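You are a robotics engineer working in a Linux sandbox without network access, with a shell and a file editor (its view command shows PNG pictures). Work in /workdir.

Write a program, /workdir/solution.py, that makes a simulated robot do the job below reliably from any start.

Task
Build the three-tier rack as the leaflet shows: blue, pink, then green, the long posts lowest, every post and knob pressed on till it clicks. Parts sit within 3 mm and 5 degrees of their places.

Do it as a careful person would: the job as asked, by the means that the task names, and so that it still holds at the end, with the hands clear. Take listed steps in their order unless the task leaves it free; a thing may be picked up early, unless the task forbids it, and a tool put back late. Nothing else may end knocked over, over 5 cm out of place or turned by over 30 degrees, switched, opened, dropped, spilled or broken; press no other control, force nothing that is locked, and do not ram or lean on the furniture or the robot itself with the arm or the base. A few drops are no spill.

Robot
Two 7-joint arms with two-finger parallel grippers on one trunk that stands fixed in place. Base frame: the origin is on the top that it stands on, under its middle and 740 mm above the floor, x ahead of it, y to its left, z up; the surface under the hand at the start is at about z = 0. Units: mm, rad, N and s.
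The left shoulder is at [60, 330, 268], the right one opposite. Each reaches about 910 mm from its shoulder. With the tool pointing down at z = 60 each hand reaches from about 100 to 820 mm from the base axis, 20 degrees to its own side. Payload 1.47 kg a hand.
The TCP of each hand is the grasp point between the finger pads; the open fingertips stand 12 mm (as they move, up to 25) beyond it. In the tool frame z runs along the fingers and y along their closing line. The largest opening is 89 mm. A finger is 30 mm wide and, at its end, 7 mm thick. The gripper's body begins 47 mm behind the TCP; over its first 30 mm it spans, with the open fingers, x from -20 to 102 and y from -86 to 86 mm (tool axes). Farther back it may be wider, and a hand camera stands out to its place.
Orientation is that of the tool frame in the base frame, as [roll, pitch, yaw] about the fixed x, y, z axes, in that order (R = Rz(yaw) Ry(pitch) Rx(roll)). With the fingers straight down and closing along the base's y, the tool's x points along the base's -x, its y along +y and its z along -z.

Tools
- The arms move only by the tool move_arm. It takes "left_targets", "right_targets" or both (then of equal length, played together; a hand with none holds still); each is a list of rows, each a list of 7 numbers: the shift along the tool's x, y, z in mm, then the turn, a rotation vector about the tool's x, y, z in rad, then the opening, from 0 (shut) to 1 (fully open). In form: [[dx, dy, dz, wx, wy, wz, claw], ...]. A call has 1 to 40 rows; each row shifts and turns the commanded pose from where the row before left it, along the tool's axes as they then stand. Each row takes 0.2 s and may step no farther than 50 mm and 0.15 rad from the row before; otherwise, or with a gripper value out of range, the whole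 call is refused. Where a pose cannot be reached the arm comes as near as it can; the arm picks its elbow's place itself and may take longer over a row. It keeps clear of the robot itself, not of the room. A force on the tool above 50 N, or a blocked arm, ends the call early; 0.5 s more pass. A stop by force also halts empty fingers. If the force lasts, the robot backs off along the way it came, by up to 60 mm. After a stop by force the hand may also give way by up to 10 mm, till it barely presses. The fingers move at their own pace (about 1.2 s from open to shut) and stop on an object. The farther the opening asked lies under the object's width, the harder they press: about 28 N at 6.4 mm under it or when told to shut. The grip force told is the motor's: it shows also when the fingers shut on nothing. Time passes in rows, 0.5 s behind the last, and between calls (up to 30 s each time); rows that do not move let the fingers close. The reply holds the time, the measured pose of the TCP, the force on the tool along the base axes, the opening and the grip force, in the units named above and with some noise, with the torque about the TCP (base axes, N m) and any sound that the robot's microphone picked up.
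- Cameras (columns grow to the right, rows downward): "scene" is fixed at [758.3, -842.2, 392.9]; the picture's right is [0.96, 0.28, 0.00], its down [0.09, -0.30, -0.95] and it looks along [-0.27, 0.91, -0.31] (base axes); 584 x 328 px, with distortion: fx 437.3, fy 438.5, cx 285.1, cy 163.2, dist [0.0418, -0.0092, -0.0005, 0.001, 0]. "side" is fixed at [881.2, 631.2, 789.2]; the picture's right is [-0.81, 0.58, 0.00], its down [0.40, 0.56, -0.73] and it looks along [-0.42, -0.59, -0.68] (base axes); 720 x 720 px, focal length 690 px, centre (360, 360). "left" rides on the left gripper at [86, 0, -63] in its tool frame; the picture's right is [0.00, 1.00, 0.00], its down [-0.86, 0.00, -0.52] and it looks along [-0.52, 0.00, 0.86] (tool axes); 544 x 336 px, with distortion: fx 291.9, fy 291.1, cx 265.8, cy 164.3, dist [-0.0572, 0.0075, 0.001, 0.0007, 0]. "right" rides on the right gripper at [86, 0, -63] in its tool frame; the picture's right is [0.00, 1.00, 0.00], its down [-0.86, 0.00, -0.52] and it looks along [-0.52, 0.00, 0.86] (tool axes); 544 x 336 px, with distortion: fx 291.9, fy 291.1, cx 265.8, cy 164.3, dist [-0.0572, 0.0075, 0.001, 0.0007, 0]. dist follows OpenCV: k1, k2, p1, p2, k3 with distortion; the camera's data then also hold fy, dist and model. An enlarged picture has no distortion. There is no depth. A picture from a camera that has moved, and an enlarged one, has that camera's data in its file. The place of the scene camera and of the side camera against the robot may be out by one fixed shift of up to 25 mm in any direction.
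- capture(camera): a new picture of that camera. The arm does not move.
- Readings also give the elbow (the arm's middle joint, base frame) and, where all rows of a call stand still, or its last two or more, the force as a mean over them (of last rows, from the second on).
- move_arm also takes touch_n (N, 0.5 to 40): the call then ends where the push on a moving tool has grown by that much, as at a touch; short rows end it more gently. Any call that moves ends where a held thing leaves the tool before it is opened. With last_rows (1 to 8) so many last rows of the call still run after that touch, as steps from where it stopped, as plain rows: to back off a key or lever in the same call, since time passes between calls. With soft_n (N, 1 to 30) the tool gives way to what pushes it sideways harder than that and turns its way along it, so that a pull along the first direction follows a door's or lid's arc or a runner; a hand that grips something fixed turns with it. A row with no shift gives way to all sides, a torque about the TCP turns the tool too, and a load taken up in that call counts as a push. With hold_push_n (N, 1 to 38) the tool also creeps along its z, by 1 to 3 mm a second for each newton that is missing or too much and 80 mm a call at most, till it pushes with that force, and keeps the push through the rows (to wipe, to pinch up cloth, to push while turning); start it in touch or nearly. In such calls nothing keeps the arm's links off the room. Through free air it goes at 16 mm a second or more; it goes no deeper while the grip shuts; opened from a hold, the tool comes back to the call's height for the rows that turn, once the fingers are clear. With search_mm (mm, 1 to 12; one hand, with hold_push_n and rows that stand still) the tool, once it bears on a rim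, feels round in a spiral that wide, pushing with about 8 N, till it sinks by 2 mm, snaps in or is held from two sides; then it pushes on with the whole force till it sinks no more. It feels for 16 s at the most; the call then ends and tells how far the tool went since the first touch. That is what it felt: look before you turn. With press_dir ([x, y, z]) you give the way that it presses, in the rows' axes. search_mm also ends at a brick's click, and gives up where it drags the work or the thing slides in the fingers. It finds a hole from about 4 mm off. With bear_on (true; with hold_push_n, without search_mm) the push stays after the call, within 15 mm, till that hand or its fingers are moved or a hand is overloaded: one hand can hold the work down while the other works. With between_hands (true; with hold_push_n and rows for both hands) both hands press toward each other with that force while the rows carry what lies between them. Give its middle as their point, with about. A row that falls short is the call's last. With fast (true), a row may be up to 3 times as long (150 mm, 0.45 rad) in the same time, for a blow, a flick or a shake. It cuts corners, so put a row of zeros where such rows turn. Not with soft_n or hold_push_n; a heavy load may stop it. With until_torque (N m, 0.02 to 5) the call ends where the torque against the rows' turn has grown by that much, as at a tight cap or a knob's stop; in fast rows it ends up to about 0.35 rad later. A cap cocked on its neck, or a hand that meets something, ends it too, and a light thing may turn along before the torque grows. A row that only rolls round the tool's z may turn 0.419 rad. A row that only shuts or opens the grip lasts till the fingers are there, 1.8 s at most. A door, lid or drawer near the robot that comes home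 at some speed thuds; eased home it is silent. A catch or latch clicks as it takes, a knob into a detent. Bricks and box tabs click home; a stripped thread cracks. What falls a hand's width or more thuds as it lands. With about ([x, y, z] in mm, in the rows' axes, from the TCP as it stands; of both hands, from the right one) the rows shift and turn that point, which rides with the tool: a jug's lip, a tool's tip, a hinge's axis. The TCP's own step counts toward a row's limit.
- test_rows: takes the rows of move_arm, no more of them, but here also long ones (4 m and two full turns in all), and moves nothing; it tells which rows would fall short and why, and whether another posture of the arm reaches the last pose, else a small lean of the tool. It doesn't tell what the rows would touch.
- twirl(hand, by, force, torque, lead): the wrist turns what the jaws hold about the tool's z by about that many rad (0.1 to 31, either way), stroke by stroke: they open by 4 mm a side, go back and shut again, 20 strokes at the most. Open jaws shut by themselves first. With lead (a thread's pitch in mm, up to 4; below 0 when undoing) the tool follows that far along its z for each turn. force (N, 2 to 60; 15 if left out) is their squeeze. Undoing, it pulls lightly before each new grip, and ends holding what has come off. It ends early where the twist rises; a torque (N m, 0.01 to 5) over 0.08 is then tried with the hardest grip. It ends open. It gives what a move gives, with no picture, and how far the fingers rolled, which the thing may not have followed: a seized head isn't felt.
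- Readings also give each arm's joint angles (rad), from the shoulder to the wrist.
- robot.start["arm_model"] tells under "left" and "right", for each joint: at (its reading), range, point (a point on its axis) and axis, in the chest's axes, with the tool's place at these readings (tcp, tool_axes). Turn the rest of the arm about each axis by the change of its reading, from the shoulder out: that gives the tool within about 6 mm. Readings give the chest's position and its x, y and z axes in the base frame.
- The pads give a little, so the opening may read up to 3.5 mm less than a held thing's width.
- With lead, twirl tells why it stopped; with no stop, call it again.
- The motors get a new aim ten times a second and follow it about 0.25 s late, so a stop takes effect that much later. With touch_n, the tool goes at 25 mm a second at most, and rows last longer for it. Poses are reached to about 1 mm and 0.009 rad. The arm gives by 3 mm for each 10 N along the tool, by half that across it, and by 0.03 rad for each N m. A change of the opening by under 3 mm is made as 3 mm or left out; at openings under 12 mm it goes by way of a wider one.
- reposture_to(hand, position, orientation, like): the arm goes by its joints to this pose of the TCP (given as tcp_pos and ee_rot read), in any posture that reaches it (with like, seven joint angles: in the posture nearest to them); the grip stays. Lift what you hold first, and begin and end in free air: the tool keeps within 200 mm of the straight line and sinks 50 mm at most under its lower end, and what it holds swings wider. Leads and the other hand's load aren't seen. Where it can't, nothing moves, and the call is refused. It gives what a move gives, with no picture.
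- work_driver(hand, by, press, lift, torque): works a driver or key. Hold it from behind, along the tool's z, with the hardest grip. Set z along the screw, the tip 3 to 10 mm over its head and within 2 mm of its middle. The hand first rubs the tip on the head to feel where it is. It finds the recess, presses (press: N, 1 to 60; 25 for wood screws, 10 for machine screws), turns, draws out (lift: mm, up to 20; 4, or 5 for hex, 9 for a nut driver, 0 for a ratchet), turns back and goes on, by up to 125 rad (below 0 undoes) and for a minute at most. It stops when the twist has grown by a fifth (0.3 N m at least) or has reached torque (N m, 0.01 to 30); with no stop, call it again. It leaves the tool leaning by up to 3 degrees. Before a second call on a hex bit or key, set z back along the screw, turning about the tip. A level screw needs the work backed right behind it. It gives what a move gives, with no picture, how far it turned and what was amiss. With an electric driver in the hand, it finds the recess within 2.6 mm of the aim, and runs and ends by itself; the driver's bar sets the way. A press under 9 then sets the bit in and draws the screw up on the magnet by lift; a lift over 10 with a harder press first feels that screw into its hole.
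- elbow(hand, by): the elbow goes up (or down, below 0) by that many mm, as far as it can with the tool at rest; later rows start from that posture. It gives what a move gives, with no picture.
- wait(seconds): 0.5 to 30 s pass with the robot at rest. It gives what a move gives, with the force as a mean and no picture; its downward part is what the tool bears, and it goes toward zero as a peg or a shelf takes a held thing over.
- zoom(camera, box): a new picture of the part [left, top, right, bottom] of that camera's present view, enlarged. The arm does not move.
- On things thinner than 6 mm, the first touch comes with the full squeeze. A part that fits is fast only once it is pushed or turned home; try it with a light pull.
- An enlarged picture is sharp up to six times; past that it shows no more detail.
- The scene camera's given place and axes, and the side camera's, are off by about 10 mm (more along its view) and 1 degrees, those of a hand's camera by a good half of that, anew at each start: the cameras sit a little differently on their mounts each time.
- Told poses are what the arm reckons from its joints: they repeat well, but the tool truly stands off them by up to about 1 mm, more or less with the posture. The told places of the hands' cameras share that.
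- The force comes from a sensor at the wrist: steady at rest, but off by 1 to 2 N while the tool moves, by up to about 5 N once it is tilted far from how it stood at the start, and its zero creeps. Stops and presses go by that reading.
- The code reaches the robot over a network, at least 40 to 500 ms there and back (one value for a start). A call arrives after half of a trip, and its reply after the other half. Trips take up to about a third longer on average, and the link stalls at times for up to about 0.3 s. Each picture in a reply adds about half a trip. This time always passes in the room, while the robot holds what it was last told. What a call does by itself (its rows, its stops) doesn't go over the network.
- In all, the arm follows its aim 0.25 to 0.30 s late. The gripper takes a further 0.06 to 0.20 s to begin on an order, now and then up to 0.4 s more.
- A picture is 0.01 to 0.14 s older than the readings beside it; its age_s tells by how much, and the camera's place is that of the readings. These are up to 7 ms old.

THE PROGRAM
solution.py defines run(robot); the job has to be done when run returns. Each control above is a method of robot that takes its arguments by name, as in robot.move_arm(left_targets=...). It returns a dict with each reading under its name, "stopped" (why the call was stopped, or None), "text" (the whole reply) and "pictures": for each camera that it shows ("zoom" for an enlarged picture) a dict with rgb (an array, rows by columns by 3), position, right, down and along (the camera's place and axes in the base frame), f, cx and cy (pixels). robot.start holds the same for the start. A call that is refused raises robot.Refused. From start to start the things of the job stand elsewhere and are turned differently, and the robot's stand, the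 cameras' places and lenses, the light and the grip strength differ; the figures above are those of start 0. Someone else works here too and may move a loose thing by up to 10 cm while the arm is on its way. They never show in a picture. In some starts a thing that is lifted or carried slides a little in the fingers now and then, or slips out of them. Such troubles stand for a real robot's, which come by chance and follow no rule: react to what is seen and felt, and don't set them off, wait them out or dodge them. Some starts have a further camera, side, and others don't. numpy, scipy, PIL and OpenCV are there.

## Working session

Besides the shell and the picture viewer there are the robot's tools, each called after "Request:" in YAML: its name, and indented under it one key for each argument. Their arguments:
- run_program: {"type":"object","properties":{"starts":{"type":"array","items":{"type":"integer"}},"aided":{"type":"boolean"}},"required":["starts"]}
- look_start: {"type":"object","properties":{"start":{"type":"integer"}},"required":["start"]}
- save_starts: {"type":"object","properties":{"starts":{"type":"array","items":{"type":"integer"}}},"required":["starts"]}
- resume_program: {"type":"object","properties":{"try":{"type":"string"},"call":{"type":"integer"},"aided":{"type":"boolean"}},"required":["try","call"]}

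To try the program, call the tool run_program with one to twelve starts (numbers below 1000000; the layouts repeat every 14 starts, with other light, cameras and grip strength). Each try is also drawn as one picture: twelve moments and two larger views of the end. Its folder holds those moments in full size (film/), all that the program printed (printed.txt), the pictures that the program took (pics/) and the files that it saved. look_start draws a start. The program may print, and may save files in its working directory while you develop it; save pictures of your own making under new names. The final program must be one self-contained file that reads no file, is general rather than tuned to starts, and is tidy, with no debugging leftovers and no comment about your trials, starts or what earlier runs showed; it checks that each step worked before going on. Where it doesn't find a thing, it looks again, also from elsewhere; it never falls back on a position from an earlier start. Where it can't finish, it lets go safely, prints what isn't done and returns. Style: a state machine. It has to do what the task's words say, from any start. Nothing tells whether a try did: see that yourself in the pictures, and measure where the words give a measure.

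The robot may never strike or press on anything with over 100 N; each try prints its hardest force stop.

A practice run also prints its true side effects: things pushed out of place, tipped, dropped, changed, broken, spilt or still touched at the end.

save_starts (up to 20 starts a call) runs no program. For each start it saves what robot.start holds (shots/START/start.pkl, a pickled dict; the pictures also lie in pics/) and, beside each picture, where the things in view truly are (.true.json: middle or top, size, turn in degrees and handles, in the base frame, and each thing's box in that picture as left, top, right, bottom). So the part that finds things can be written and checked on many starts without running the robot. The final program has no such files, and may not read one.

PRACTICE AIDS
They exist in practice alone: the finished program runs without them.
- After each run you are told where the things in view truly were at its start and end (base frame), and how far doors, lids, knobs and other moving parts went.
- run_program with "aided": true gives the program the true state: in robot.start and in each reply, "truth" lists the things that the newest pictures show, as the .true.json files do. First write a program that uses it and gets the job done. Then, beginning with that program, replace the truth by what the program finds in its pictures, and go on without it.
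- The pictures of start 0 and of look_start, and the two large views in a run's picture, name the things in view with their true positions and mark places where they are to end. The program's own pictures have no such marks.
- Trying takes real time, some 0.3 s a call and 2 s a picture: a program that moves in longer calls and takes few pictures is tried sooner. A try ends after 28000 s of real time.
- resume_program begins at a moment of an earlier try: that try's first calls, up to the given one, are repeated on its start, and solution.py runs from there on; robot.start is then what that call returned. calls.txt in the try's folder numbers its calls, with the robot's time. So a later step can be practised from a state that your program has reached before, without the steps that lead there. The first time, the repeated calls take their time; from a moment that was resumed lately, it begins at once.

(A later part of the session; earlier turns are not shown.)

```bash
cd /workdir && cat src/4_arms.py src/5_planning.py
```

```text
# ------------------------------------------------------------------------------------ arms

WIDEST = 89.0                 # opening of the gripper
CAMERA_SLANT = 0.544          # between the camera's and the tool's axis
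UPPER_ARM, FOREARM, WRIST_OFFSET, HAND = 298.0, 351.0, 76.0, 247.0
ELBOW_ROOM = 105.0            # how far an elbow may swing behind its shoulder
TWIST_LIMIT = 2.6             # of the last joint, from the middle of its range
POSTURE = [0.1, -0.2, -0.4, 2.0, -0.1, 1.4, -0.3]       # elbow up, no joint near its limit


class Trouble(Exception):
    """A step did not work out."""


def hanging(point, yaw, tilt=(0, 0, 0)):
    """The tool pointing down, its camera toward the yaw, then tilted."""
    return pose(point, tilt) @ pose(turn=yaw * UP) @ pose(turn=(np.pi, 0, 0))


def yaw_and_tilt(tool):
    tilt = swing(-UP, tool[:3, 2])
    return yaw_of(carry(pose(turn=-tilt), tool[:3, 0])), tilt


class Link:
    """The robot, its latest readings and the number of clicks that it has heard."""

    def __init__(self, robot):
        self.robot, self.reading, self.clicks = robot, robot.start, 0

    def act(self, control, **arguments):
        try:
            reply = getattr(self.robot, control)(**arguments)
        except self.robot.Refused as refusal:
            raise Trouble(f"{control} was refused: {refusal}") from refusal
        if "left_tcp_pos" in reply:
            self.reading = reply
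        self.clicks += any(sound in str(reply.get("heard")) for sound in ("snap", "click"))
        return reply


class Arm:
    """One arm with its gripper and its camera. `aim` follows the commanded pose; `load` is the
    thing in the fingers, with its pose in the tool's frame, and `girth` its width there."""

    def __init__(self, link, side):
        self.link, self.side = link, side
        self.sign = 1 if side == "left" else -1
        start = link.robot.start
        self.shoulder = np.add(start["arm_model"][side]["point"][0], start["chest position"])
        self.camera_error, self.bias = np.zeros(6), np.zeros(3)
        self.aim, self.claw, self.load, self.girth = self.tool, 1.0, None, 0.0
        self.lens = link.act("capture", camera=side)["pictures"][side]
        self.mounts = [inv(self.tool) @ camera_pose(self.lens)]
        self.home = hanging((470, 470 * self.sign, 320), 0)

    def read(self, name):
        return np.array(self.link.reading[f"{self.side}_{name}"], float)

    @property
    def tool(self):
        turn = Rotation.from_euler("xyz", self.read("ee_rot")).as_rotvec()
        return pose(self.read("tcp_pos") + self.bias, turn)

    @property
    def force(self):
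        return self.read("wrist_force")

    @property
    def width(self):
        return float(self.read("grip_width"))

    @property
    def mount(self):
        """The camera's told pose in the tool's frame."""
        mean = np.mean(self.mounts, axis=0)
        return pose(mean[:3, 3], turn_of(mean))

    @property
    def gripper(self):
        return Body("gripper", self.tool, gripper_shape(round(self.width)))

    @property
    def pads(self):
        """The pose in the middle of the pads, about which a load can swing."""
        return self.tool @ pose(15 * UP)

    @property
    def carried(self):
        return self.load.at(self.tool @ self.load.pose)

    @property
    def holds(self):
        return max(1.2, self.girth - 4) < self.width < self.girth + 3

    @property
    def is_home(self):
        return np.allclose(self.aim, self.home)

    @property
    def is_contorted(self):
        """Whether the shoulder has wandered off the posture; at home there is less leeway."""
        joints = self.read("joint angles")
        return joints[0] > 1.9 or abs(joints[2] - POSTURE[2]) > (0.25 if self.is_home else 1.1)

    def bearing(self, tool):
        return yaw_of(tool[:3, 3] - self.shoulder)

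    def twist(self, tool):
        """About how far the last joint stands from the middle of its range at this pose."""
        return wrap(yaw_and_tilt(tool)[0] - self.bearing(tool))

    def limbs(self, tool):
        """The arm's stretch (up to 1), how far its elbow is behind the shoulder, and how straight
        its wrist is (up to 1), at this pose with the elbow up."""
        axis = tool[:3, 2]
        wrist = tool[:3, 3] - HAND * axis - self.shoulder
        outward = wrist - axis * (wrist @ axis)
        wrist -= WRIST_OFFSET * outward / norm(outward)
        span = norm(wrist)
        bend = (UPPER_ARM ** 2 + span ** 2 - FOREARM ** 2) / (2 * UPPER_ARM * span)
        rise = np.arcsin(wrist[2] / span) + np.arccos(np.clip(bend, -1, 1))
        elbow = UPPER_ARM * (np.cos(rise) * heading(yaw_of(wrist)) + np.sin(rise) * UP)
        return (span / (UPPER_ARM + FOREARM), -UPPER_ARM * np.cos(rise),
                (wrist - elbow) @ axis / FOREARM)

    def has_room(self, tool):
        stretch, behind, straight = self.limbs(tool)
        return 0.215 < stretch < 0.97 and behind < ELBOW_ROOM and straight < 0.83

    def reaches(self, tool):
        return abs(self.twist(tool)) < TWIST_LIMIT and self.has_room(tool)

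    def unfolded(self, tool):
        """The pose, moved away from the shoulder if the elbow needs that."""
        step = pose(3 * heading(self.bearing(tool)))
        for _ in range(50):
            stretch, behind, _ = self.limbs(tool)
            if stretch > 0.215 and behind < ELBOW_ROOM:
                break
            tool = step @ tool
        return tool

    def line(self, start, end, stride=40.0):
        """Poses along a straight way that begins and ends gently and never winds the wrist up."""
        ends = np.array([np.r_[tool[:3, 3], self.bearing(tool) + self.twist(tool),
                               yaw_and_tilt(tool)[1]] for tool in (start, end)])
        joint = self.sign * self.read("joint angles")[6]
        for row, tool in zip(ends, (start, end)):
            if norm(turn_of(inv(tool) @ self.aim)) < 0.01:
                row[3] += 2 * np.pi * round((joint - self.twist(tool)) / (2 * np.pi))
        way = ends[1] - ends[0]
        count = int(np.ceil(max(norm(way[:3]) / stride, np.hypot(way[3], norm(way[4:])) / 0.115)))
        pace = np.r_[0.5, np.ones(count - 1), 0.5] if count > 1 else np.ones(count)
        return [hanging(p[:3], p[3], p[4:])
                for p in ends[0] + np.outer(pace.cumsum() / max(count, 1), way)]

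    def rows(self, poses):
        """The rows that lead through the poses; a step that is too long for one row is split."""
        rows = []
        for start, end in zip([self.aim] + poses, poses):
            step = inv(start) @ end
            shift, turn = step[:3, 3], turn_of(step)
            count = int(max(norm(shift) / 49, norm(turn) / 0.145)) + 1
            rows += [np.r_[carry(pose(turn=-turn * k / count), shift / count), turn / count,
                           self.claw].tolist() for k in range(count)]
        return rows

    def play(self, poses, **options):
        """Moves through the poses; tells whether something stopped the arm on the way."""
        rows, stopped = self.rows(poses), None
        while rows and not stopped:
            targets, rows = {f"{self.side}_targets": rows[:40]}, rows[40:]
            reply = self.link.act("move_arm", **targets, **options)
            stopped = reply["stopped"] or next((k for k in reply if "out of reach" in k), None)
            self.aim = self.tool if stopped else poses[-1]
            if self.load and not self.holds:
                name, self.load = self.load.name, None
                raise Trouble(f"the {name} slipped out of the {self.side} hand")
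        return stopped

    def move(self, poses):
        if stopped := self.play(poses):
            raise Trouble(f"the {self.side} arm was stopped: {stopped}")

    def follow(self, poses):
        """Moves through free air and makes sure that the tool has arrived."""
        goal = poses[-1]
        for _ in range(3):
            self.move(poses + [goal])
            miss = inv(self.tool) @ goal
            if norm(miss[:3, 3]) < 3 and norm(turn_of(miss)) < 0.035:
                return
            self.rest()
            if norm(miss[:3, 3]) > 12:
                break
            poses = self.line(self.aim, goal)
        raise Trouble(f"the {self.side} arm does not get to its goal")

    def reposture(self):
        """Goes home by the joints, into the posture that leaves them the most play."""
        told = pose(-self.bias) @ self.home
        self.link.act("reposture_to", hand=self.side, position=told[:3, 3].tolist(), like=POSTURE,
                      orientation=Rotation.from_matrix(told[:3, :3]).as_euler("xyz").tolist())
        self.rest()
        self.go(self.home)

    def go(self, goal, stride=40.0):
        self.follow(self.line(self.aim, goal, stride) or [goal])

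    def feel(self, goal, stride=5.0, force=5.0):
        """Moves slowly and without turning until a touch; gives the distance that is left."""
        way = goal[:3, 3] - self.aim[:3, 3]
        way /= norm(way)
        if not self.play(self.line(self.aim, goal, stride), touch_n=force):
            return 0.0
        left = (goal[:3, 3] - self.tool[:3, 3]) @ way
        self.aim = pose(-left * way) @ goal
        return left

    def rest(self):
        """Lets the arm settle in free air, where it stands at its commanded pose."""
        self.link.act("wait", seconds=0.5)
        self.aim = self.tool

    def grip(self, opening):
        self.claw = opening / WIDEST
        self.play([self.aim])

    def take(self, body, planned, girth):
        """Shuts the fingers, which centre the body between them, at about the planned pose."""
        self.grip(0)
        self.girth = girth
        if not self.holds:
            raise Trouble(f"the {self.side} hand did not get hold of the {body.name}")
        miss = inv(self.tool) @ planned
        miss = pose(miss[:3, 3] * (1, 0, 1), turn_of(miss) * (0, 1, 0))
        self.load = body.at(miss @ inv(planned) @ body.pose)

    def release(self, opening):
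        self.load = None
        self.grip(opening)

    def creep(self, place, heights):
        """Lowers the load through these heights above a pose, taking up the joints' play."""
        shift, spin = np.zeros(3), 0.0
        for height in heights:
            goal = pose(shift) @ raised(place, height) @ pose(turn=spin * UP) @ inv(self.load.pose)
            self.move(self.line(self.aim, goal, 10.0) + [goal])
            shift += 0.7 * (place[:3, 3] - self.carried.foot) * (1, 1, 0)
            spin += 0.7 * turn_of(inv(self.carried.pose) @ place)[2] * (self.load.name in TIERS)

    def lower_onto(self, place, search):
        """Lowers the load onto its studs; gives how far above its place it came to rest."""
        self.creep(place, (STUD + 11, STUD + 7, STUD + 4, STUD + 2))
        self.feel(raised(self.aim, -STUD - 7), 2.0, 3.5)
        if search and self.carried.foot[2] - place[2, 3] > 5:
            self.play([self.aim] * 3, hold_push_n=10, search_mm=4,
                      press_dir=(-self.aim[2, :3]).tolist())
            self.aim = self.tool
        return self.carried.foot[2] - place[2, 3]

    def correct_depth(self, rise):
        """Takes the load to be that much higher than it seemed, on the same line of sight."""
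        ray = self.carried.foot - (self.tool @ self.mount)[:3, 3]
        self.load = self.load.at(inv(self.tool) @ pose(ray * rise / ray[2]) @ self.carried.pose)

    def press(self, limit, tare, clicks):
        """Pushes straight down, step by step, until a further click or the force limit. The arm
        bends outward as it pushes, so each step also leans against that."""
        start, anchor = self.aim, self.tool[:3, 3]
        bearing = self.bearing(start)
        lean = np.array([-0.4 * np.cos(bearing), -0.4 * np.sin(bearing), -1])
        for _ in range(10):
            push = self.force - tare
            if self.link.clicks > clicks or push[2] > limit or anchor[2] - self.tool[2, 3] > 9:
                break
            drift = (self.tool[:3, 3] - anchor - 0.5 * push).clip(-2, 2) * (1, 1, 0)
            if self.play([pose(3.5 * lean - 0.7 * drift) @ self.aim] * 2):
                return
        eased = raised(start, self.tool[2, 3] - anchor[2] - 1.5)
        self.play(self.line(self.aim, eased, 8.0) + [eased])

    def viewpoint(self, point, yaw, slant, distance):
        """The tool's pose from which the camera looks at a point, slanted off the vertical."""
        tool = hanging(point, yaw) @ pose(turn=(0, CAMERA_SLANT - slant, 0))
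        return tool @ pose(-carry(self.mount, distance * UP))

    def look(self, point=None, times=1.0):
        """A picture of the whole view, or an enlarged one around a point."""
        size = np.array(np.shape(self.lens["rgb"])[1::-1])
        middle, half = size / 2, size / 2 / times
        if point is not None:
            error = pose(self.camera_error[:3], self.camera_error[3:])
            local = carry(inv(self.tool @ self.mount @ error), point)
            middle = self.lens["f"] * local[:2] / local[2] + (self.lens["cx"], self.lens["cy"])
        middle = np.clip(middle, half, size - half)
        box = np.rint(np.r_[middle - half, middle + half]).astype(int).tolist()
        picture = self.link.act("zoom", camera=self.side, box=box)["pictures"]["zoom"]
        self.mounts.append(inv(self.tool) @ pose(self.bias) @ camera_pose(picture))
        return View(picture, self.mount, self.width).correct(self.camera_error, self.bias)


def play_in_hand(part, afar=False):
    """How far a view may shift and turn a part between the pads. The hand's own camera tells
    little about how deep a knob sits."""
    depth = 0.3 if part.name == "knob" else 2.0
    return [3, 3, 6, 0.01, 0.1, 0.01] if afar else [3, 1, depth, 0.01, depth / 20, 0.01]


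def see_part(arm, views, afar=False):
    """Measures how a post or knob sits in the hand, from that hand's camera or from afar. It is
    taken to have slid or swung only where that fits the views clearly better."""
    def fit(ranges, spread):
        return align(views, arm.carried, spread, ranges, [arm.gripper] * afar, arm.pads)

    play = play_in_hand(arm.load, afar)
    part, support = fit({0: (3, 1), 1: (play[1], 1), 2: (play[1], 1)}, play)
    slides = [{0: (9, 1)}, {2: (10, 1)}, {4: (0.3, 0.02)}]
    if afar:
        slides = [{0: (12, 1), 1: (3, 1), 2: (12, 1), 4: (0.5, 0.05)}] * (support < 0.8)
    slid, slid_support = best_fit(fit(ranges, [ranges.get(i, [play[i]])[0] for i in range(6)])
                                  for ranges in slides)
    if slid_support > support + 0.1:
        part, support = slid, slid_support
    if support < (0.5 if afar else 0.35):
        raise Trouble(f"the {part.name} is not to be seen in the {arm.side} hand")
    return part


def see_tier(arm, views, coarse):
    """Measures how a tier hangs in the hand."""
    spread = (8, 3, 8, 0.05, 0.15, 0.03)
    searches = [{0: (4, 1), 1: (4, 1), 2: (4, 1), 3: (0.04, 0.02)},
                {0: (15, 1.5), 1: (1.5, 1.5), 2: (9, 1.5), 3: (0.09, 0.03), 4: (0.3, 0.02)}]
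    for ranges in searches if coarse else [None]:
        tier, support = align(views, arm.carried, spread, ranges, [arm.gripper], arm.pads)
        if support > 0.55:
            arm.load = tier.at(inv(arm.tool) @ tier.pose)
            return
    raise Trouble(f"the {tier.name} tier is not to be seen in the {arm.side} hand")


# -------------------------------------------------------------------------------- planning

PAD = 16.0                    # half the width of a finger pad
GRIP_DEPTH = 22.0             # how much of an upright post's body the pads cover
HOVER = 55.0                  # height above a grasp from which the hand looks once more
ENOUGH, PLENTY = 5.0, 18.0    # clearances
PITCHES = (0, 0.18, -0.18, 0.35, -0.35, 0.52, -0.52, 0.7)      # above 0, the camera is raised


def clearance(tool, opening, balls, load=None):
    """The room that the hand and its load have. The fingers need a third as much as the rest."""
    balls = balls[norm(balls[:, :3] - carry(tool, -90 * UP), axis=1) < 300]
    centres = carry(inv(tool), balls[:, :3])
    boxes = gripper_shape(round(opening)).solids + CAMERA_BOXES
    room = [box.distance(centres, balls[:, 3]) * (3 if box.high[2] > 0 else 1) for box in boxes]
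    if load:
        room.append(load.shape.bounds.distance(carry(inv(load.pose), centres), balls[:, 3]))
    return min(room)


@dataclass
class Grasp:
    """A way to hold a body: the tool's pose, the body's width there, and how far to open first."""
    body: Body
    tool: np.ndarray
    girth: float
    merit: float
    arm: Arm = None
    opening: float = WIDEST


def pinch(tips, yaw, pitch=0.0, girth=2 * RADIUS):
    """The tool's pose with the middle between its fingertips at a point."""
    return hanging(tips, yaw) @ pose(turn=(0, pitch, 0)) @ pose(-fingertip(girth) * UP)


def tier_grasps(tier):
    """A tier is taken by one of its walls, best in the middle of a long one."""
    spots = [(-abs(x) / 5, (x, y, 6), 0) for x in (0, -20, 20, -45, 45) for y in (HALF_Y, -HALF_Y)]
    spots += [(-12, (x, 0, 6), np.pi / 2) for x in (HALF_X, -HALF_X)]
    return [Grasp(tier, tier.pose @ pinch(tips, yaw + flip), FLOOR, merit)
            for (merit, tips, yaw), flip in product(spots, (0, np.pi))]


def side_grasps(part, places, pitches):
    """Grasps across a part: at the top of one that stands, at the given places along one that
    lies. The pads have to cover enough of its axis."""
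    length = LENGTH[part.name]
    core = carry(part.pose, np.outer(np.arange(1, length - 1), UP))
    for pitch in pitches:
        dip = 2.5 + PAD * np.sin(abs(pitch))
        if stands(part):
            tips = body_middle(part) + (max(length - GRIP_DEPTH, dip, 5) - length / 2) * UP
            spots = [(0, tips + 10 * (pitch > 0.55) * heading(yaw), yaw)
                     for yaw in np.arange(24) * np.pi / 12]
        else:
            spots = [(abs(along - places[0]) / 8, carry(part.pose, along * UP) + (dip - RADIUS) * UP,
                      yaw_of(side * part.axis)) for along in places for side in (1, -1)]
        for cost, tips, yaw in spots:
            tool = pinch(tips, yaw, pitch)
            x, _, z = carry(inv(tool), core).T
            if np.sum((abs(x) < PAD - 1) & (z < fingertip(2 * RADIUS) - 2)) >= 8:
                yield Grasp(part, tool, 2 * RADIUS, -cost - 25 * abs(pitch - pitches[0]))


def end_grasps(part):
    """Grasps from end to end of a part that lies."""
    girth = full_length(part.name)
    for side, shift in product((1, -1), (0, 9, -9)) if abs(part.axis[2]) < 0.1 else ():
        yaw = yaw_of(part.axis) + side * np.pi / 2
        tips = carry(part.pose, girth / 2 * UP) + (2.5 - RADIUS) * UP + shift * heading(yaw)
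        yield Grasp(part, pinch(tips, yaw, 0, girth), girth, -14 - abs(shift) / 5)


def fitting_grasps(body):
    """Grasps from which a body can go onto the rack. A post that lies is taken by its socket end,
    which leaves the other end free for the other hand."""
    if body.name in TIERS:
        return tier_grasps(body)
    if is_upright(body):
        return list(side_grasps(body, (), PITCHES[:5]))
    if stands(body) or body.name == "knob":
        return []
    return [grasp for grasp in side_grasps(body, (0, 5, -5), PITCHES[:5])
            if grasp.tool[:3, 2] @ body.axis > -0.05]


def turning_grasps(part):
    """Grasps that point toward a toppled knob's foot, so that the hand can turn it upright."""
    if part.name != "knob" or is_upright(part):
        return []
    return [grasp for grasp in side_grasps(part, (3, 1, 5, -1), (0.8, 0.7, 0.6))
            if grasp.tool[:3, 0] @ part.axis < 0]


def moving_grasps(part):
    """Any grasp by which a part can be lifted."""
    if part.name in TIERS:
        return []
    middle = LENGTH[part.name] / 2
    return [*side_grasps(part, np.r_[middle, -5:2 * middle + 6:5], PITCHES), *end_grasps(part)]


def working_yaw(arm):
    """The yaw at which the camera looks along the board, so that white parts stand out."""
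    return -1.3 * arm.sign


def is_alike(tool, other):
    miss = inv(tool) @ other
    return norm(miss[:3, 3]) < 20 and norm(turn_of(miss)) < 0.8


def best_grasp(arms, grasps, obstacles, failed=(), near=None):
    """The roomiest and most natural grasp, or None. It keeps away from tool poses that have
    failed, and close to the tool pose `near`."""
    balls = balls_of(obstacles)
    options = []
    for arm, grasp in product(arms, grasps):
        tool = grasp.tool
        liked = working_yaw(arm) if near is None else yaw_and_tilt(near)[0]
        turn = abs(wrap(yaw_and_tilt(tool)[0] - liked)) * (1 if near is None else 10)
        across = max(0, -arm.sign * tool[1, 3]) / 10
        doubt = 6 * sum(is_alike(tool, other) for other in failed)
        options.append(replace(grasp, arm=arm, merit=grasp.merit - turn - across - doubt))
    best = None
    for grasp in sorted(options, key=lambda grasp: -grasp.merit):
        for spare, cost in ((15, 0), (9, 2), (5, 6)):
            if best and best.merit >= grasp.merit + PLENTY - cost or not grasp.arm.reaches(grasp.tool):
                break
            opening, room = min(grasp.girth + spare, WIDEST), PLENTY
            for height in (0, 25, 60, 110, 170):
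                if room >= ENOUGH:
                    room = min(room, clearance(raised(grasp.tool, height), opening, balls))
            if room >= ENOUGH and (best is None or grasp.merit + room - cost > best.merit):
                best = replace(grasp, opening=opening, merit=grasp.merit + room - cost)
    return best


def route(arm, goal, obstacles):
    """The lowest way to the goal that keeps the hand and its load clear of everything."""
    balls = balls_of(obstacles)
    opening = max(arm.width, arm.claw * WIDEST)

    def room(tool):
        return clearance(tool, opening, balls, arm.load)

    def way(height, stride):
        lifted = [raised(tool, max(0, height - tool[2, 3])) for tool in (arm.aim, goal)]
        legs = zip([arm.aim, *lifted], [*lifted, goal])
        return [arm.unfolded(tool) for start, end in legs for tool in arm.line(start, end, stride)]

    def spare(tool):
        return room(tool) - min(30, *(need + norm(tool[:2, 3] - xy) / 3 for xy, need in ends))

    ends = [(tool[:2, 3], min(room(tool), PLENTY) - 4) for tool in (arm.aim, goal)]
    best, best_spare = None, -PLENTY
    for height in np.arange(min(arm.aim[2, 3], goal[2, 3], 420), 440, 20):
        least = min(map(spare, way(height, 20)), default=0)
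        if least > best_spare:
            best, best_spare = height, least
        if least >= 0:
            break
    if best is None:
        raise Trouble(f"the {arm.side} arm has no clear way")
    return way(best, 40) + [goal]


def upright_pose(arm, foot, yaw):
    """Where the load is when it stands upright on a point and the hand is turned to that yaw."""
    load = hanging(foot, yaw) @ arm.load.pose
    return pose(foot, swing(load[:3, 2], UP)) @ pose(turn=turn_of(load))


def landing_pose(arm, spot, attitude):
    """The tool's pose, turned like `attitude`, with its part over a spot and touching the floor."""
    tool = pose(spot - body_middle(arm.load.at(attitude @ arm.load.pose))) @ attitude
    part = arm.load.at(tool @ arm.load.pose)
    rise = abs(part.axis[2])
    drop = LENGTH[part.name] / 2 * rise + RADIUS * np.sqrt(max(0, 1 - rise ** 2))
    tips = carry(tool, [(x, 0, fingertip(arm.girth)) for x in (PAD, -PAD)])
    return raised(tool, max(drop, spot[2] + 1 - tips[:, 2].min()))


def taking_pose(part):
    """The pose in which a hand takes a part over by its top end, its camera to the front."""
    forward = np.array([1.0, 0, 0]) - part.axis * part.axis[0]
    tips = carry(part.pose, (LENGTH[part.name] - GRIP_DEPTH) * UP)
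    return frame(forward / norm(forward), -part.axis, tips + fingertip(2 * RADIUS) * part.axis)


def meeting_pose(giver, taker, rack, obstacles):
    """Where the giver holds its part out, top end up and toward the taker."""
    balls = balls_of(obstacles)
    axis, approach = np.sqrt(0.5) * np.array([[0, -giver.sign, 1], [0, -giver.sign, -1]])
    across = UP - giver.load.axis * giver.load.axis[2]
    in_hand = frame(across / norm(across), giver.load.axis, body_middle(giver.load))
    for z, y, x in product((140, 190, 240, 290), (250, 290, 200), (450, 500, 410)):
        tool = frame(approach, axis, (x, rack.foot[1] + giver.sign * y, z)) @ inv(in_hand)
        taking = taking_pose(giver.load.at(tool @ giver.load.pose))
        hands = ((giver, tool), (taker, taking), (taker, taking @ pose(-HOVER * UP)))
        if all(arm.has_room(hand) and clearance(hand, 40, balls) > 30 for arm, hand in hands):
            return tool
    raise Trouble("there is no room to pass the part from hand to hand")
```

```bash
cd /workdir && cat src/6_machine.py
```

```text
# --------------------------------------------------------------------------- state machine

PATIENCE = 24                 # plans and recoveries in a row that add nothing to the rack


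class State(Enum):
    CALIBRATE = auto()
    SURVEY = auto()
    PLAN = auto()
    PICK = auto()
    SET_ASIDE = auto()
    TURN_OVER = auto()
    HAND_OVER = auto()
    FIT_PART = auto()
    PRESS_HOME = auto()
    FIT_TIER = auto()
    CHECK_TIER = auto()
    INSPECT = auto()
    RECOVER = auto()
    GIVE_UP = auto()
    DONE = auto()


class Builder:
    """Holds what is known of the table. Each state is a method that gives the next state."""

    def __init__(self, robot):
        self.link = Link(robot)
        self.arms = [Arm(self.link, "left"), Arm(self.link, "right")]
        self.base = None              # pose of the blue tier, once the cameras are calibrated
        self.level = 0                # of the topmost tier of the rack
        self.occupied = set()         # corners of that tier that bear a post or knob
        self.fixed = set()            # those of them that are pressed home
        self.board, self.leaflet, self.pegs = None, None, []
        self.loose, self.spots = [], []
        self.unchecked = []           # loose parts that the rack may yet put out of reach
        self.grasp, self.purpose = None, None       # the purpose lists the grasps that serve it
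        self.failed = []              # tool poses at which picking did not work out
        self.rounds, self.last_trouble = 0, "no step has worked out"

    def run(self):
        state, furthest = State.CALIBRATE, (0, 0)
        while state is not State.DONE:
            if (self.level, len(self.fixed)) > furthest:
                furthest, self.rounds = (self.level, len(self.fixed)), 0
            if state in (State.PLAN, State.RECOVER):
                self.rounds += 1
                state = state if self.rounds <= PATIENCE else State.GIVE_UP
            try:
                state = getattr(self, state.name.lower())()
            except Trouble as trouble:
                print(f"{state.name}: {trouble}")
                state, self.last_trouble = State.RECOVER, str(trouble)

    # What is where

    @property
    def rack(self):
        return Body("rack", self.base, rack_shape(self.level, frozenset(self.occupied)))

    @property
    def rack_top(self):
        return Body("rack", self.base, rack_shape(self.level, frozenset(self.occupied), self.level))

    @property
    def fixtures(self):
        return [body for body in (self.board, self.leaflet, *self.pegs) if body]

    def tier_in_place(self, level):
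        return Body.of(TIERS[level], raised(self.base, storey(level)))

    def seat(self, corner):
        return carry(self.base, seat_of(self.level, corner))

    def obstacles(self, *but):
        if self.base is None:
            return self.fixtures
        return [self.rack, *self.fixtures, *(body for body in self.loose if body not in but)]

    def partner(self, arm):
        return self.arms[1 - self.arms.index(arm)]

    def track_rack(self, views, others=(), roam=8.0):
        """Measures where the rack, which stands loose, now is."""
        ranges = {0: (roam, 1), 1: (roam, 1), 5: (roam / 130, 0.012)} if roam else None
        spread = (10, 10, 0.15, 0.001, 0.001, 0.1 if roam else 0.001 * len(views))
        top, support = align(views, self.rack_top, spread, ranges, others)
        if support < 0.45:
            raise Trouble("the rack is not where it was")
        self.stand_rack(top.pose @ pose(storey(self.level) * UP))

    def stand_rack(self, top):
        """Takes the pose of the rack from that of its topmost tier."""
        length = top[:3, 0]
        if self.base is not None and length @ self.base[:3, 0] < 0:
            length = -length
        self.base = pose((*top[:2, 3], BOARD), yaw_of(length) * UP)

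    def bears_part(self, views, corner):
        """Whether a post or knob hides the stud on that corner of the topmost tier."""
        stud = self.seat(corner) + 0.6 * STUD * UP
        others = [Body.of(FITTINGS[self.level], pose(self.seat(other)))
                  for other in range(4) if other != corner]
        votes = [view.is_pale(stud, TIERS[self.level])
                 for view in views if view.sees(stud[None], others)[0]]
        return sum(votes) > 0.7 * len(votes)

    def take_stock(self, views):
        """Finds the rack and everything that is not yet on it."""
        self.board = self.board or find_board(views)
        self.leaflet = find_leaflet(views) or self.leaflet
        known = [self.leaflet] if self.leaflet else []
        top = self.tier_in_place(self.level)
        top = find_tier(views, [top, *tier_guesses(views, top.name, top.foot[2])], known)
        if top is None:
            raise Trouble("the rack is not to be seen")
        self.stand_rack(top.pose)
        self.occupied = {c for c in range(4) if c in self.fixed or self.bears_part(views, c)}
        known.append(self.rack)
        tiers = [find_tier(views, tier_guesses(views, name, BOARD), known)
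                 or find_tier(views, askew_guesses(views, name, known), known)
                 for name in TIERS[self.level + 1:]]
        self.loose = [tier for tier in tiers if tier]
        wanted = {name: 4 for name in FITTINGS[self.level:]}
        wanted[FITTINGS[self.level]] -= len(self.occupied)
        parts = find_parts(views, wanted, self.board, [top, *self.loose], known + self.loose)

        def doubt(part):
            failures = sum(norm(tool[:2, 3] - part.middle[:2]) < 40 for tool in self.failed)
            return 0.1 * failures - parts[part]

        for name, count in wanted.items():
            self.loose += sorted((part for part in parts if part.name == name), key=doubt)[:count]
        self.pegs = find_pegs(views, known + self.loose)
        self.spots = bare_spots(views, known + self.loose)
        self.unchecked = [body for body in self.loose if body.name in FITTINGS]

    def later_merit(self, part):
        """How well a part can be grasped when its turn comes, with the rack built up to there."""
        level = FITTINGS.index(part.name)
        rack = Body("rack", self.base, rack_shape(level, frozenset(range(4))))
        left = [body for body in self.loose
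                if body.name in TIERS[level + 1:] + FITTINGS[level:] and body is not part]
        grasp = best_grasp(self.arms, fitting_grasps(part) + turning_grasps(part),
                           [rack, *self.fixtures, *left])
        return grasp.merit if grasp else -np.inf

    # Moving about

    def travel(self, arm, goal, alone=True):
        """Goes to a pose over whatever is in the way. If `alone`, the other arm parks first."""
        other = self.partner(arm)
        if alone:
            self.park(other)
        if arm.is_contorted and norm(goal[:3, 3] - arm.aim[:3, 3]) > 100:
            self.park(arm)
        arm.follow(route(arm, goal, [*self.obstacles(), other.gripper]))

    def park(self, arm):
        if not arm.is_home:
            arm.follow(route(arm, arm.home, [*self.obstacles(), self.partner(arm).gripper]))
        if arm.is_contorted:
            arm.reposture()

    def look_around(self, table=True):
        """Each hand's pictures of the table and of the rack, from other places in each round."""
        views = {arm: [] for arm in self.arms}
        dx, dy = 25 * np.sin(2.4 * self.rounds), 35 * np.sin(1.3 * self.rounds)
        for arm in self.arms:
            self.park(arm)
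        for arm in self.arms:
            arm.claw, goals = 1.0, []
            if table:
                goals += [arm.viewpoint((445 + dx, arm.sign * (y + dy), BOARD), 0, slant, 410)
                          for y, slant in zip(range(450, 0, -100), (0.2, 0.54, 0.2, 0.54, 0.12))]
            if self.base is not None:
                middle = self.tier_in_place(self.level).middle
                goals += [arm.viewpoint(middle + (x, 0, 0), arm.sign * (yaw + dy / 200), slant, 300)
                          for x, yaw, slant in ((0, 0.5, 0.4), (-60, 1.6, 0.54))]
            for goal in goals:
                self.travel(arm, arm.unfolded(goal))
                views[arm].append(arm.look())
            self.park(arm)
        return views

    def look_on(self, watcher, alone):
        """Takes a hand to where its camera sees the tops of all posts from the side."""
        middle = self.tier_in_place(self.level + 1).middle
        watcher.claw = 1.0
        outlook = watcher.viewpoint(middle, watcher.sign * np.pi / 2, 0.78, 380)
        self.travel(watcher, watcher.unfolded(outlook), alone)

    def put_down(self, arm, tool):
        self.travel(arm, raised(tool, 25))
        arm.feel(raised(tool, -2), 3.0, 3.0)
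        arm.release(min(arm.width + 10, WIDEST))
        arm.go(raised(tool, 45), 15.0)

    def set_down(self, arm, attitude):
        """Puts the part on a bare spot, if possible on one where it is easily grasped later."""
        balls, rack = balls_of(self.obstacles()), self.rack.balls
        spots = sorted((spot for spot in self.spots if gap(np.r_[spot, 0][None], rack) > 75),
                       key=lambda spot: norm(spot - arm.aim[:3, 3]))
        for least, spot, turn in product((10, -np.inf), spots, (0, 0.8, -0.8, 1.6, -1.6)):
            tool = landing_pose(arm, spot, pose(turn=turn * UP) @ attitude)
            part = settled(arm.load.at(tool @ arm.load.pose), BOARD)
            if (arm.reaches(tool) and clearance(tool, arm.girth + 11, balls, arm.load) > 12
                    and self.later_merit(part) >= least):
                self.put_down(arm, tool)
                self.loose.append(part)
                return
        raise Trouble(f"there is no bare spot for the {arm.load.name}")

    def free_hands(self):
        """Puts down whatever is held and takes both hands away."""
        for arm in self.arms:
            arm.rest()
            arm.load = arm.load if arm.holds else None
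        for arm in sorted(self.arms, key=lambda arm: arm.load is not None):
            if arm.load:
                arm.go(raised(arm.aim, 20), 10.0)
                if arm.load.name in TIERS:
                    self.put_down(arm, self.grasp.tool)
                else:
                    self.set_down(arm, self.grasp.tool if arm is self.grasp.arm else arm.home)
            elif norm(arm.aim - arm.home) > 5:
                if arm.claw == 0 and arm.width > 1.2:
                    arm.grip(min(arm.width + 8, WIDEST))
                arm.play(arm.line(arm.aim, arm.unfolded(arm.aim @ pose(-40 * UP)), 15.0))
                arm.rest()
            try:
                self.park(arm)
            except Trouble:
                arm.play(arm.line(arm.aim, raised(arm.aim, max(0, 330 - arm.aim[2, 3]))), touch_n=8)
                arm.reposture()

    # States

    def calibrate(self):
        """Each hand looks at the blue tier from several sides, to learn its camera's error."""
        views = self.look_around()
        everything = sum(views.values(), [])
        self.leaflet = find_leaflet(everything)
        blue = find_tier(everything, tier_guesses(everything, "blue", BOARD), self.fixtures, 1)
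        if blue is None:
            raise Trouble("the blue tier is not to be seen")
        blue = blue.at(pose((*blue.foot[:2], BOARD), turn_of(blue.pose) * UP))
        found = {}
        for arm in self.arms:
            close = []
            for yaw, slant in ((-0.2, 0.05), (-1.7, 0.54), (-0.7, 0.75), (0.3, 0.54), (1.4, 0.54)):
                goal = arm.viewpoint(blue.middle, yaw * arm.sign, slant, 215 + 50 * slant)
                self.travel(arm, arm.unfolded(goal))
                close.append(arm.look())
            self.park(arm)
            error, found[arm], support = calibrate(close + nearest(views[arm], blue, 3), blue)
            if support < 0.6:
                raise Trouble(f"the {arm.side} camera's views of the blue tier do not agree")
            arm.camera_error = error
        foot = np.r_[np.mean([tier.foot[:2] for tier in found.values()], axis=0), BOARD]
        if any(norm(foot - tier.foot) > 5 for tier in found.values()):
            raise Trouble("the two cameras do not agree")
        for arm, tier in found.items():
            arm.bias = foot - tier.foot
            arm.aim = arm.home = pose(arm.bias) @ arm.aim
            self.stand_rack(pose(arm.bias) @ tier.pose)
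            for view in views[arm]:
                view.correct(arm.camera_error, arm.bias)
        self.take_stock(everything)
        return State.PLAN

    def survey(self):
        self.take_stock(sum(self.look_around().values(), []))
        return State.PLAN

    def plan(self):
        """Chooses the next step of the leaflet, and what has to be moved to make it possible."""
        if self.occupied - self.fixed:
            return State.PRESS_HOME
        if len(self.fixed) == 4 and self.level == 2:
            return State.INSPECT
        name = FITTINGS[self.level] if len(self.fixed) < 4 else TIERS[self.level + 1]
        due = [body for body in self.loose if body.name == name]
        if not due:
            raise Trouble(f"no {name} is to be seen")
        if name in TIERS and norm(due[0].foot - self.tier_in_place(self.level + 1).foot) < 5:
            return State.CHECK_TIER
        self.unchecked = [part for part in self.unchecked
                          if part in self.loose and self.later_merit(part) < 0]
        neighbours = [body for body in self.loose if gap(body.balls, balls_of(due)) < 30]
        for bodies, self.purpose in ((self.unchecked, moving_grasps), (due, fitting_grasps),
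                                     (due, turning_grasps), (neighbours, moving_grasps)):
            grasps = [best_grasp(self.arms, self.purpose(body), self.obstacles(body), self.failed)
                      for body in bodies]
            if any(grasps):
                self.grasp = max(filter(None, grasps), key=lambda grasp: grasp.merit)
                return State.PICK
        raise Trouble(f"no {name} is within reach")

    def examine(self, grasp):
        """Looks at a loose thing once more from just above the grasp."""
        arm, body, others = grasp.arm, grasp.body, self.obstacles(grasp.body)
        if body.name in TIERS:
            arm.claw = 1.0
            self.travel(arm, arm.unfolded(raised(grasp.tool, 2 * HOVER)))
            body, support = align([arm.look()], body, (10, 10, 0.5, 0.005, 0.005, 0.1),
                                  {0: (6, 1), 1: (6, 1), 5: (0.04, 0.02)}, others)
        else:
            arm.claw = max(grasp.opening, 34) / WIDEST
            self.travel(arm, arm.unfolded(raised(grasp.tool, HOVER)))
            body, support = fit_part([arm.look(body.middle, 1.3)], body, others, 7)
        if support < 0.55:
            raise Trouble(f"the {body.name} is not where it was")
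        self.loose[self.loose.index(grasp.body)] = body
        return body

    def pick(self):
        """Grasps the chosen thing and lifts it."""
        grasp, arm = self.grasp, self.grasp.arm
        failed, self.failed = self.failed, [*self.failed, grasp.tool]
        for _ in range(3):
            body, planned = self.examine(grasp), grasp.tool
            grasp = best_grasp([arm], self.purpose(body), self.obstacles(body), failed, planned)
            if grasp is None:
                return State.PLAN
            if norm(turn_of(inv(planned) @ grasp.tool)) < 0.3:
                break
        self.grasp, arm.claw = grasp, grasp.opening / WIDEST
        self.travel(arm, raised(grasp.tool, 36))
        if arm.feel(grasp.tool) > 4:
            raise Trouble(f"the fingers met something on the way down to the {body.name}")
        arm.take(body, grasp.tool, grasp.girth)
        self.loose.remove(body)
        arm.go(raised(grasp.tool, 36), 15.0)
        self.failed = failed
        if self.purpose is not fitting_grasps:
            return State.SET_ASIDE if self.purpose is moving_grasps else State.TURN_OVER
        if body.name in TIERS:
            return State.FIT_TIER
        return State.FIT_PART if is_upright(body) else State.HAND_OVER

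    def set_aside(self):
        self.set_down(self.grasp.arm, self.grasp.tool)
        return State.PLAN

    def turn_over(self):
        """Tips a toppled knob back onto its foot."""
        self.set_down(self.grasp.arm, pinch((0, 0, 0), yaw_of(self.grasp.tool[:3, 0]), -0.5))
        return State.PLAN

    def hand_over(self):
        """The other hand takes a post that was lying by its top end."""
        giver = self.grasp.arm
        taker = self.partner(giver)
        self.travel(giver, meeting_pose(giver, taker, self.rack, self.obstacles()))
        taker.claw = 40 / WIDEST
        self.travel(taker, taking_pose(giver.carried) @ pose(-HOVER * UP), alone=False)
        part = see_part(giver, [taker.look(giver.carried.middle, 1.5)], afar=True)
        goal = taking_pose(part)
        taker.go(goal @ pose(-36 * UP))
        if taker.feel(goal) > 4:
            taker.go(goal @ pose(-HOVER * UP))
            raise Trouble("the hands met on passing the post")
        taker.take(part, goal, 2 * RADIUS)
        giver.release(36)
        giver.go(giver.aim @ pose(-70 * UP), 20.0)
        self.park(giver)
        return State.FIT_PART

    def aim_part(self, arm, corner):
        """Brings the part over a stud and measures both; gives the part's pose when it is home."""
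        balls = balls_of(self.obstacles())

        def home(yaw):
            return upright_pose(arm, self.seat(corner), yaw)

        def suits(yaw):
            tool = home(yaw) @ inv(arm.load.pose)
            return arm.reaches(raised(tool, 40)) and clearance(tool, 32, balls) > ENOUGH

        for _ in range(4):
            yaw = next(filter(suits, working_yaw(arm) * np.array([1, -1, 0.5, 1.5, 0, 2])), 0.0)
            self.travel(arm, raised(home(yaw), STUD + 24) @ inv(arm.load.pose))
            views = [arm.look()]
            part = see_part(arm, views)
            self.track_rack(views, [part])
            miss = norm(part.foot - self.seat(corner) - (STUD + 24) * UP)
            if miss < 6 and part.axis[2] > 0.99:
                break
            arm.load = part.at(inv(arm.tool) @ part.pose)
        views.append(arm.look(self.seat(corner) + 22 * UP, 2.8))
        part, _ = align(views, part, play_in_hand(part), pivot=arm.pads)
        self.track_rack(views[1:], [part], roam=0)
        arm.load = part.at(inv(views[1].tool) @ part.pose)
        return home(yaw)

    def fit_part(self):
        """Sets a post or knob on a free stud and presses it on until it clicks."""
        arm = next(arm for arm in self.arms if arm.load)
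        name, clicks = arm.load.name, self.link.clicks
        corner = max(set(range(4)) - self.occupied, key=lambda c: self.seat(c) @ (-1, arm.sign, 0))
        for search in (False, False, True, True):
            place = self.aim_part(arm, corner)
            tare = arm.force
            height = arm.lower_onto(place, search)
            if height < 5:
                arm.press(32, tare, clicks)
            if self.link.clicks > clicks or (height < 3.5 and not search):
                break
            if height >= 5:
                arm.correct_depth(STUD - height)
            arm.go(raised(arm.aim, 20), 10.0)
        else:
            raise Trouble(f"the {name} does not go onto its stud")
        arm.release(34)
        self.occupied.add(corner)
        if self.link.clicks > clicks:
            self.fixed.add(corner)
        arm.go(raised(arm.aim, HOVER), 20.0)
        if corner not in self.fixed and not self.bears_part([arm.look()], corner):
            raise Trouble(f"the {name} does not stand on its stud")
        return State.PLAN

    def tamp(self, point, limit):
        """Presses on the rack with shut fingers; gives how far above the point they end."""
        arm = self.arms[int(point[1] < 0)]
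        tool = pinch(point, working_yaw(arm), girth=0)
        arm.claw = 0.0
        self.travel(arm, raised(tool, 25))
        tare, clicks = arm.force, self.link.clicks
        if 0 < arm.feel(raised(tool, -6), 3.0, 3.5) < 14:
            arm.press(limit, tare, clicks)
        height = arm.tool[2, 3] - tool[2, 3]
        arm.go(raised(tool, 40), 15.0)
        return height

    def press_home(self):
        """Presses from above on a part that stands on its stud but has not been heard to click.
        One that only perches on the stud is picked up anew."""
        corner = min(self.occupied - self.fixed)
        name, clicks = FITTINGS[self.level], self.link.clicks
        height = self.tamp(self.seat(corner) + full_length(name) * UP, 36)
        if self.link.clicks > clicks or abs(height) < 3:
            self.fixed.add(corner)
        elif height > 0:
            self.occupied.remove(corner)
            self.loose.append(Body.of(name, pose(self.seat(corner) + height * UP)))
        else:
            raise Trouble(f"there is no {name} on its stud")
        return State.PLAN

    def watch_corners(self, watcher, height):
        return [watcher.look(carry(self.base, (x, y, height)), 4.0) for x, y in CORNERS]

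    def fit_tier(self):
        """Sets a tier on the four posts while the other hand's camera measures them and it."""
        arm = self.grasp.arm
        watcher, name, height = self.partner(arm), arm.load.name, storey(self.level + 1)
        self.look_on(watcher, alone=False)
        self.track_rack([watcher.look(carry(self.base, height * UP), 1.5)])
        self.track_rack(self.watch_corners(watcher, height - 15), roam=0)
        place = max((raised(self.base, height) @ pose(turn=turn * UP) for turn in (0, np.pi)),
                    key=lambda place: arm.sign * (place @ inv(arm.load.pose))[1, 0])
        for search in (False, False, True, True):
            self.travel(arm, raised(place, STUD + 25) @ inv(arm.load.pose), alone=False)
            see_tier(arm, [watcher.look(arm.carried.middle, 1.8)], coarse=True)
            arm.creep(place, (STUD + 13,))
            see_tier(arm, self.watch_corners(watcher, height + 40), coarse=False)
            tare = arm.force
            if arm.lower_onto(place, search) < 5:
                break
            arm.go(raised(arm.aim, 20), 10.0)
        else:
            raise Trouble(f"the {name} tier does not go onto the posts")
        arm.press(6, tare, self.link.clicks)
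        arm.release(20)
        self.loose.append(Body.of(name, place))
        arm.go(raised(arm.aim, HOVER), 20.0)
        return State.CHECK_TIER

    def check_tier(self):
        """Looks whether the next tier sits on the posts, and presses down corners that are high."""
        watcher, due = self.partner(self.grasp.arm), self.tier_in_place(self.level + 1)
        self.look_on(watcher, alone=True)
        tier, support = align([watcher.look(due.middle, 1.8)], due, (5, 5, 5, 0.1, 0.1, 0.1),
                              {0: (5, 1), 1: (5, 1), 2: (6, 2)})
        if support < 0.5:
            raise Trouble(f"the {due.name} tier does not sit on the posts")
        studs = [(x, y, BOSS + STUD) for x, y in CORNERS]
        for seen, point in zip(carry(tier.pose, studs), carry(due.pose, studs)):
            if seen[2] > point[2] + 2 and self.tamp(point, 15) > 3:
                raise Trouble(f"the {due.name} tier does not go down on the posts")
        self.loose = [body for body in self.loose if body.name != due.name]
        self.level, self.occupied, self.fixed = self.level + 1, set(), set()
        self.stand_rack(tier.pose)
        return State.PLAN

    def inspect(self):
        """With the hands clear, looks whether the whole rack stands with all four knobs on it."""
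        views = sum(self.look_around(table=False).values(), [])
        self.track_rack(views)
        self.fixed = {corner for corner in self.fixed if self.bears_part(views, corner)}
        if len(self.fixed) < 4:
            raise Trouble("a knob is missing from the rack")
        print("The rack is built.")
        return State.DONE

    def recover(self):
        self.free_hands()
        return State.CALIBRATE if self.base is None else State.SURVEY

    def give_up(self):
        try:
            self.free_hands()
        except Trouble as trouble:
            print(f"The hands could not be cleared: {trouble}")
        steps = [f"{4 - len(self.fixed)} x {FITTINGS[self.level]}"] * (len(self.fixed) < 4)
        for level in range(self.level + 1, 3):
            steps += [f"{TIERS[level]} tier", f"4 x {FITTINGS[level]}"]
        print(f"Stopped: {self.last_trouble}. Not done: {', '.join(steps) or 'the last check'}.")
        return State.DONE


def run(robot):
    Builder(robot).run()
```

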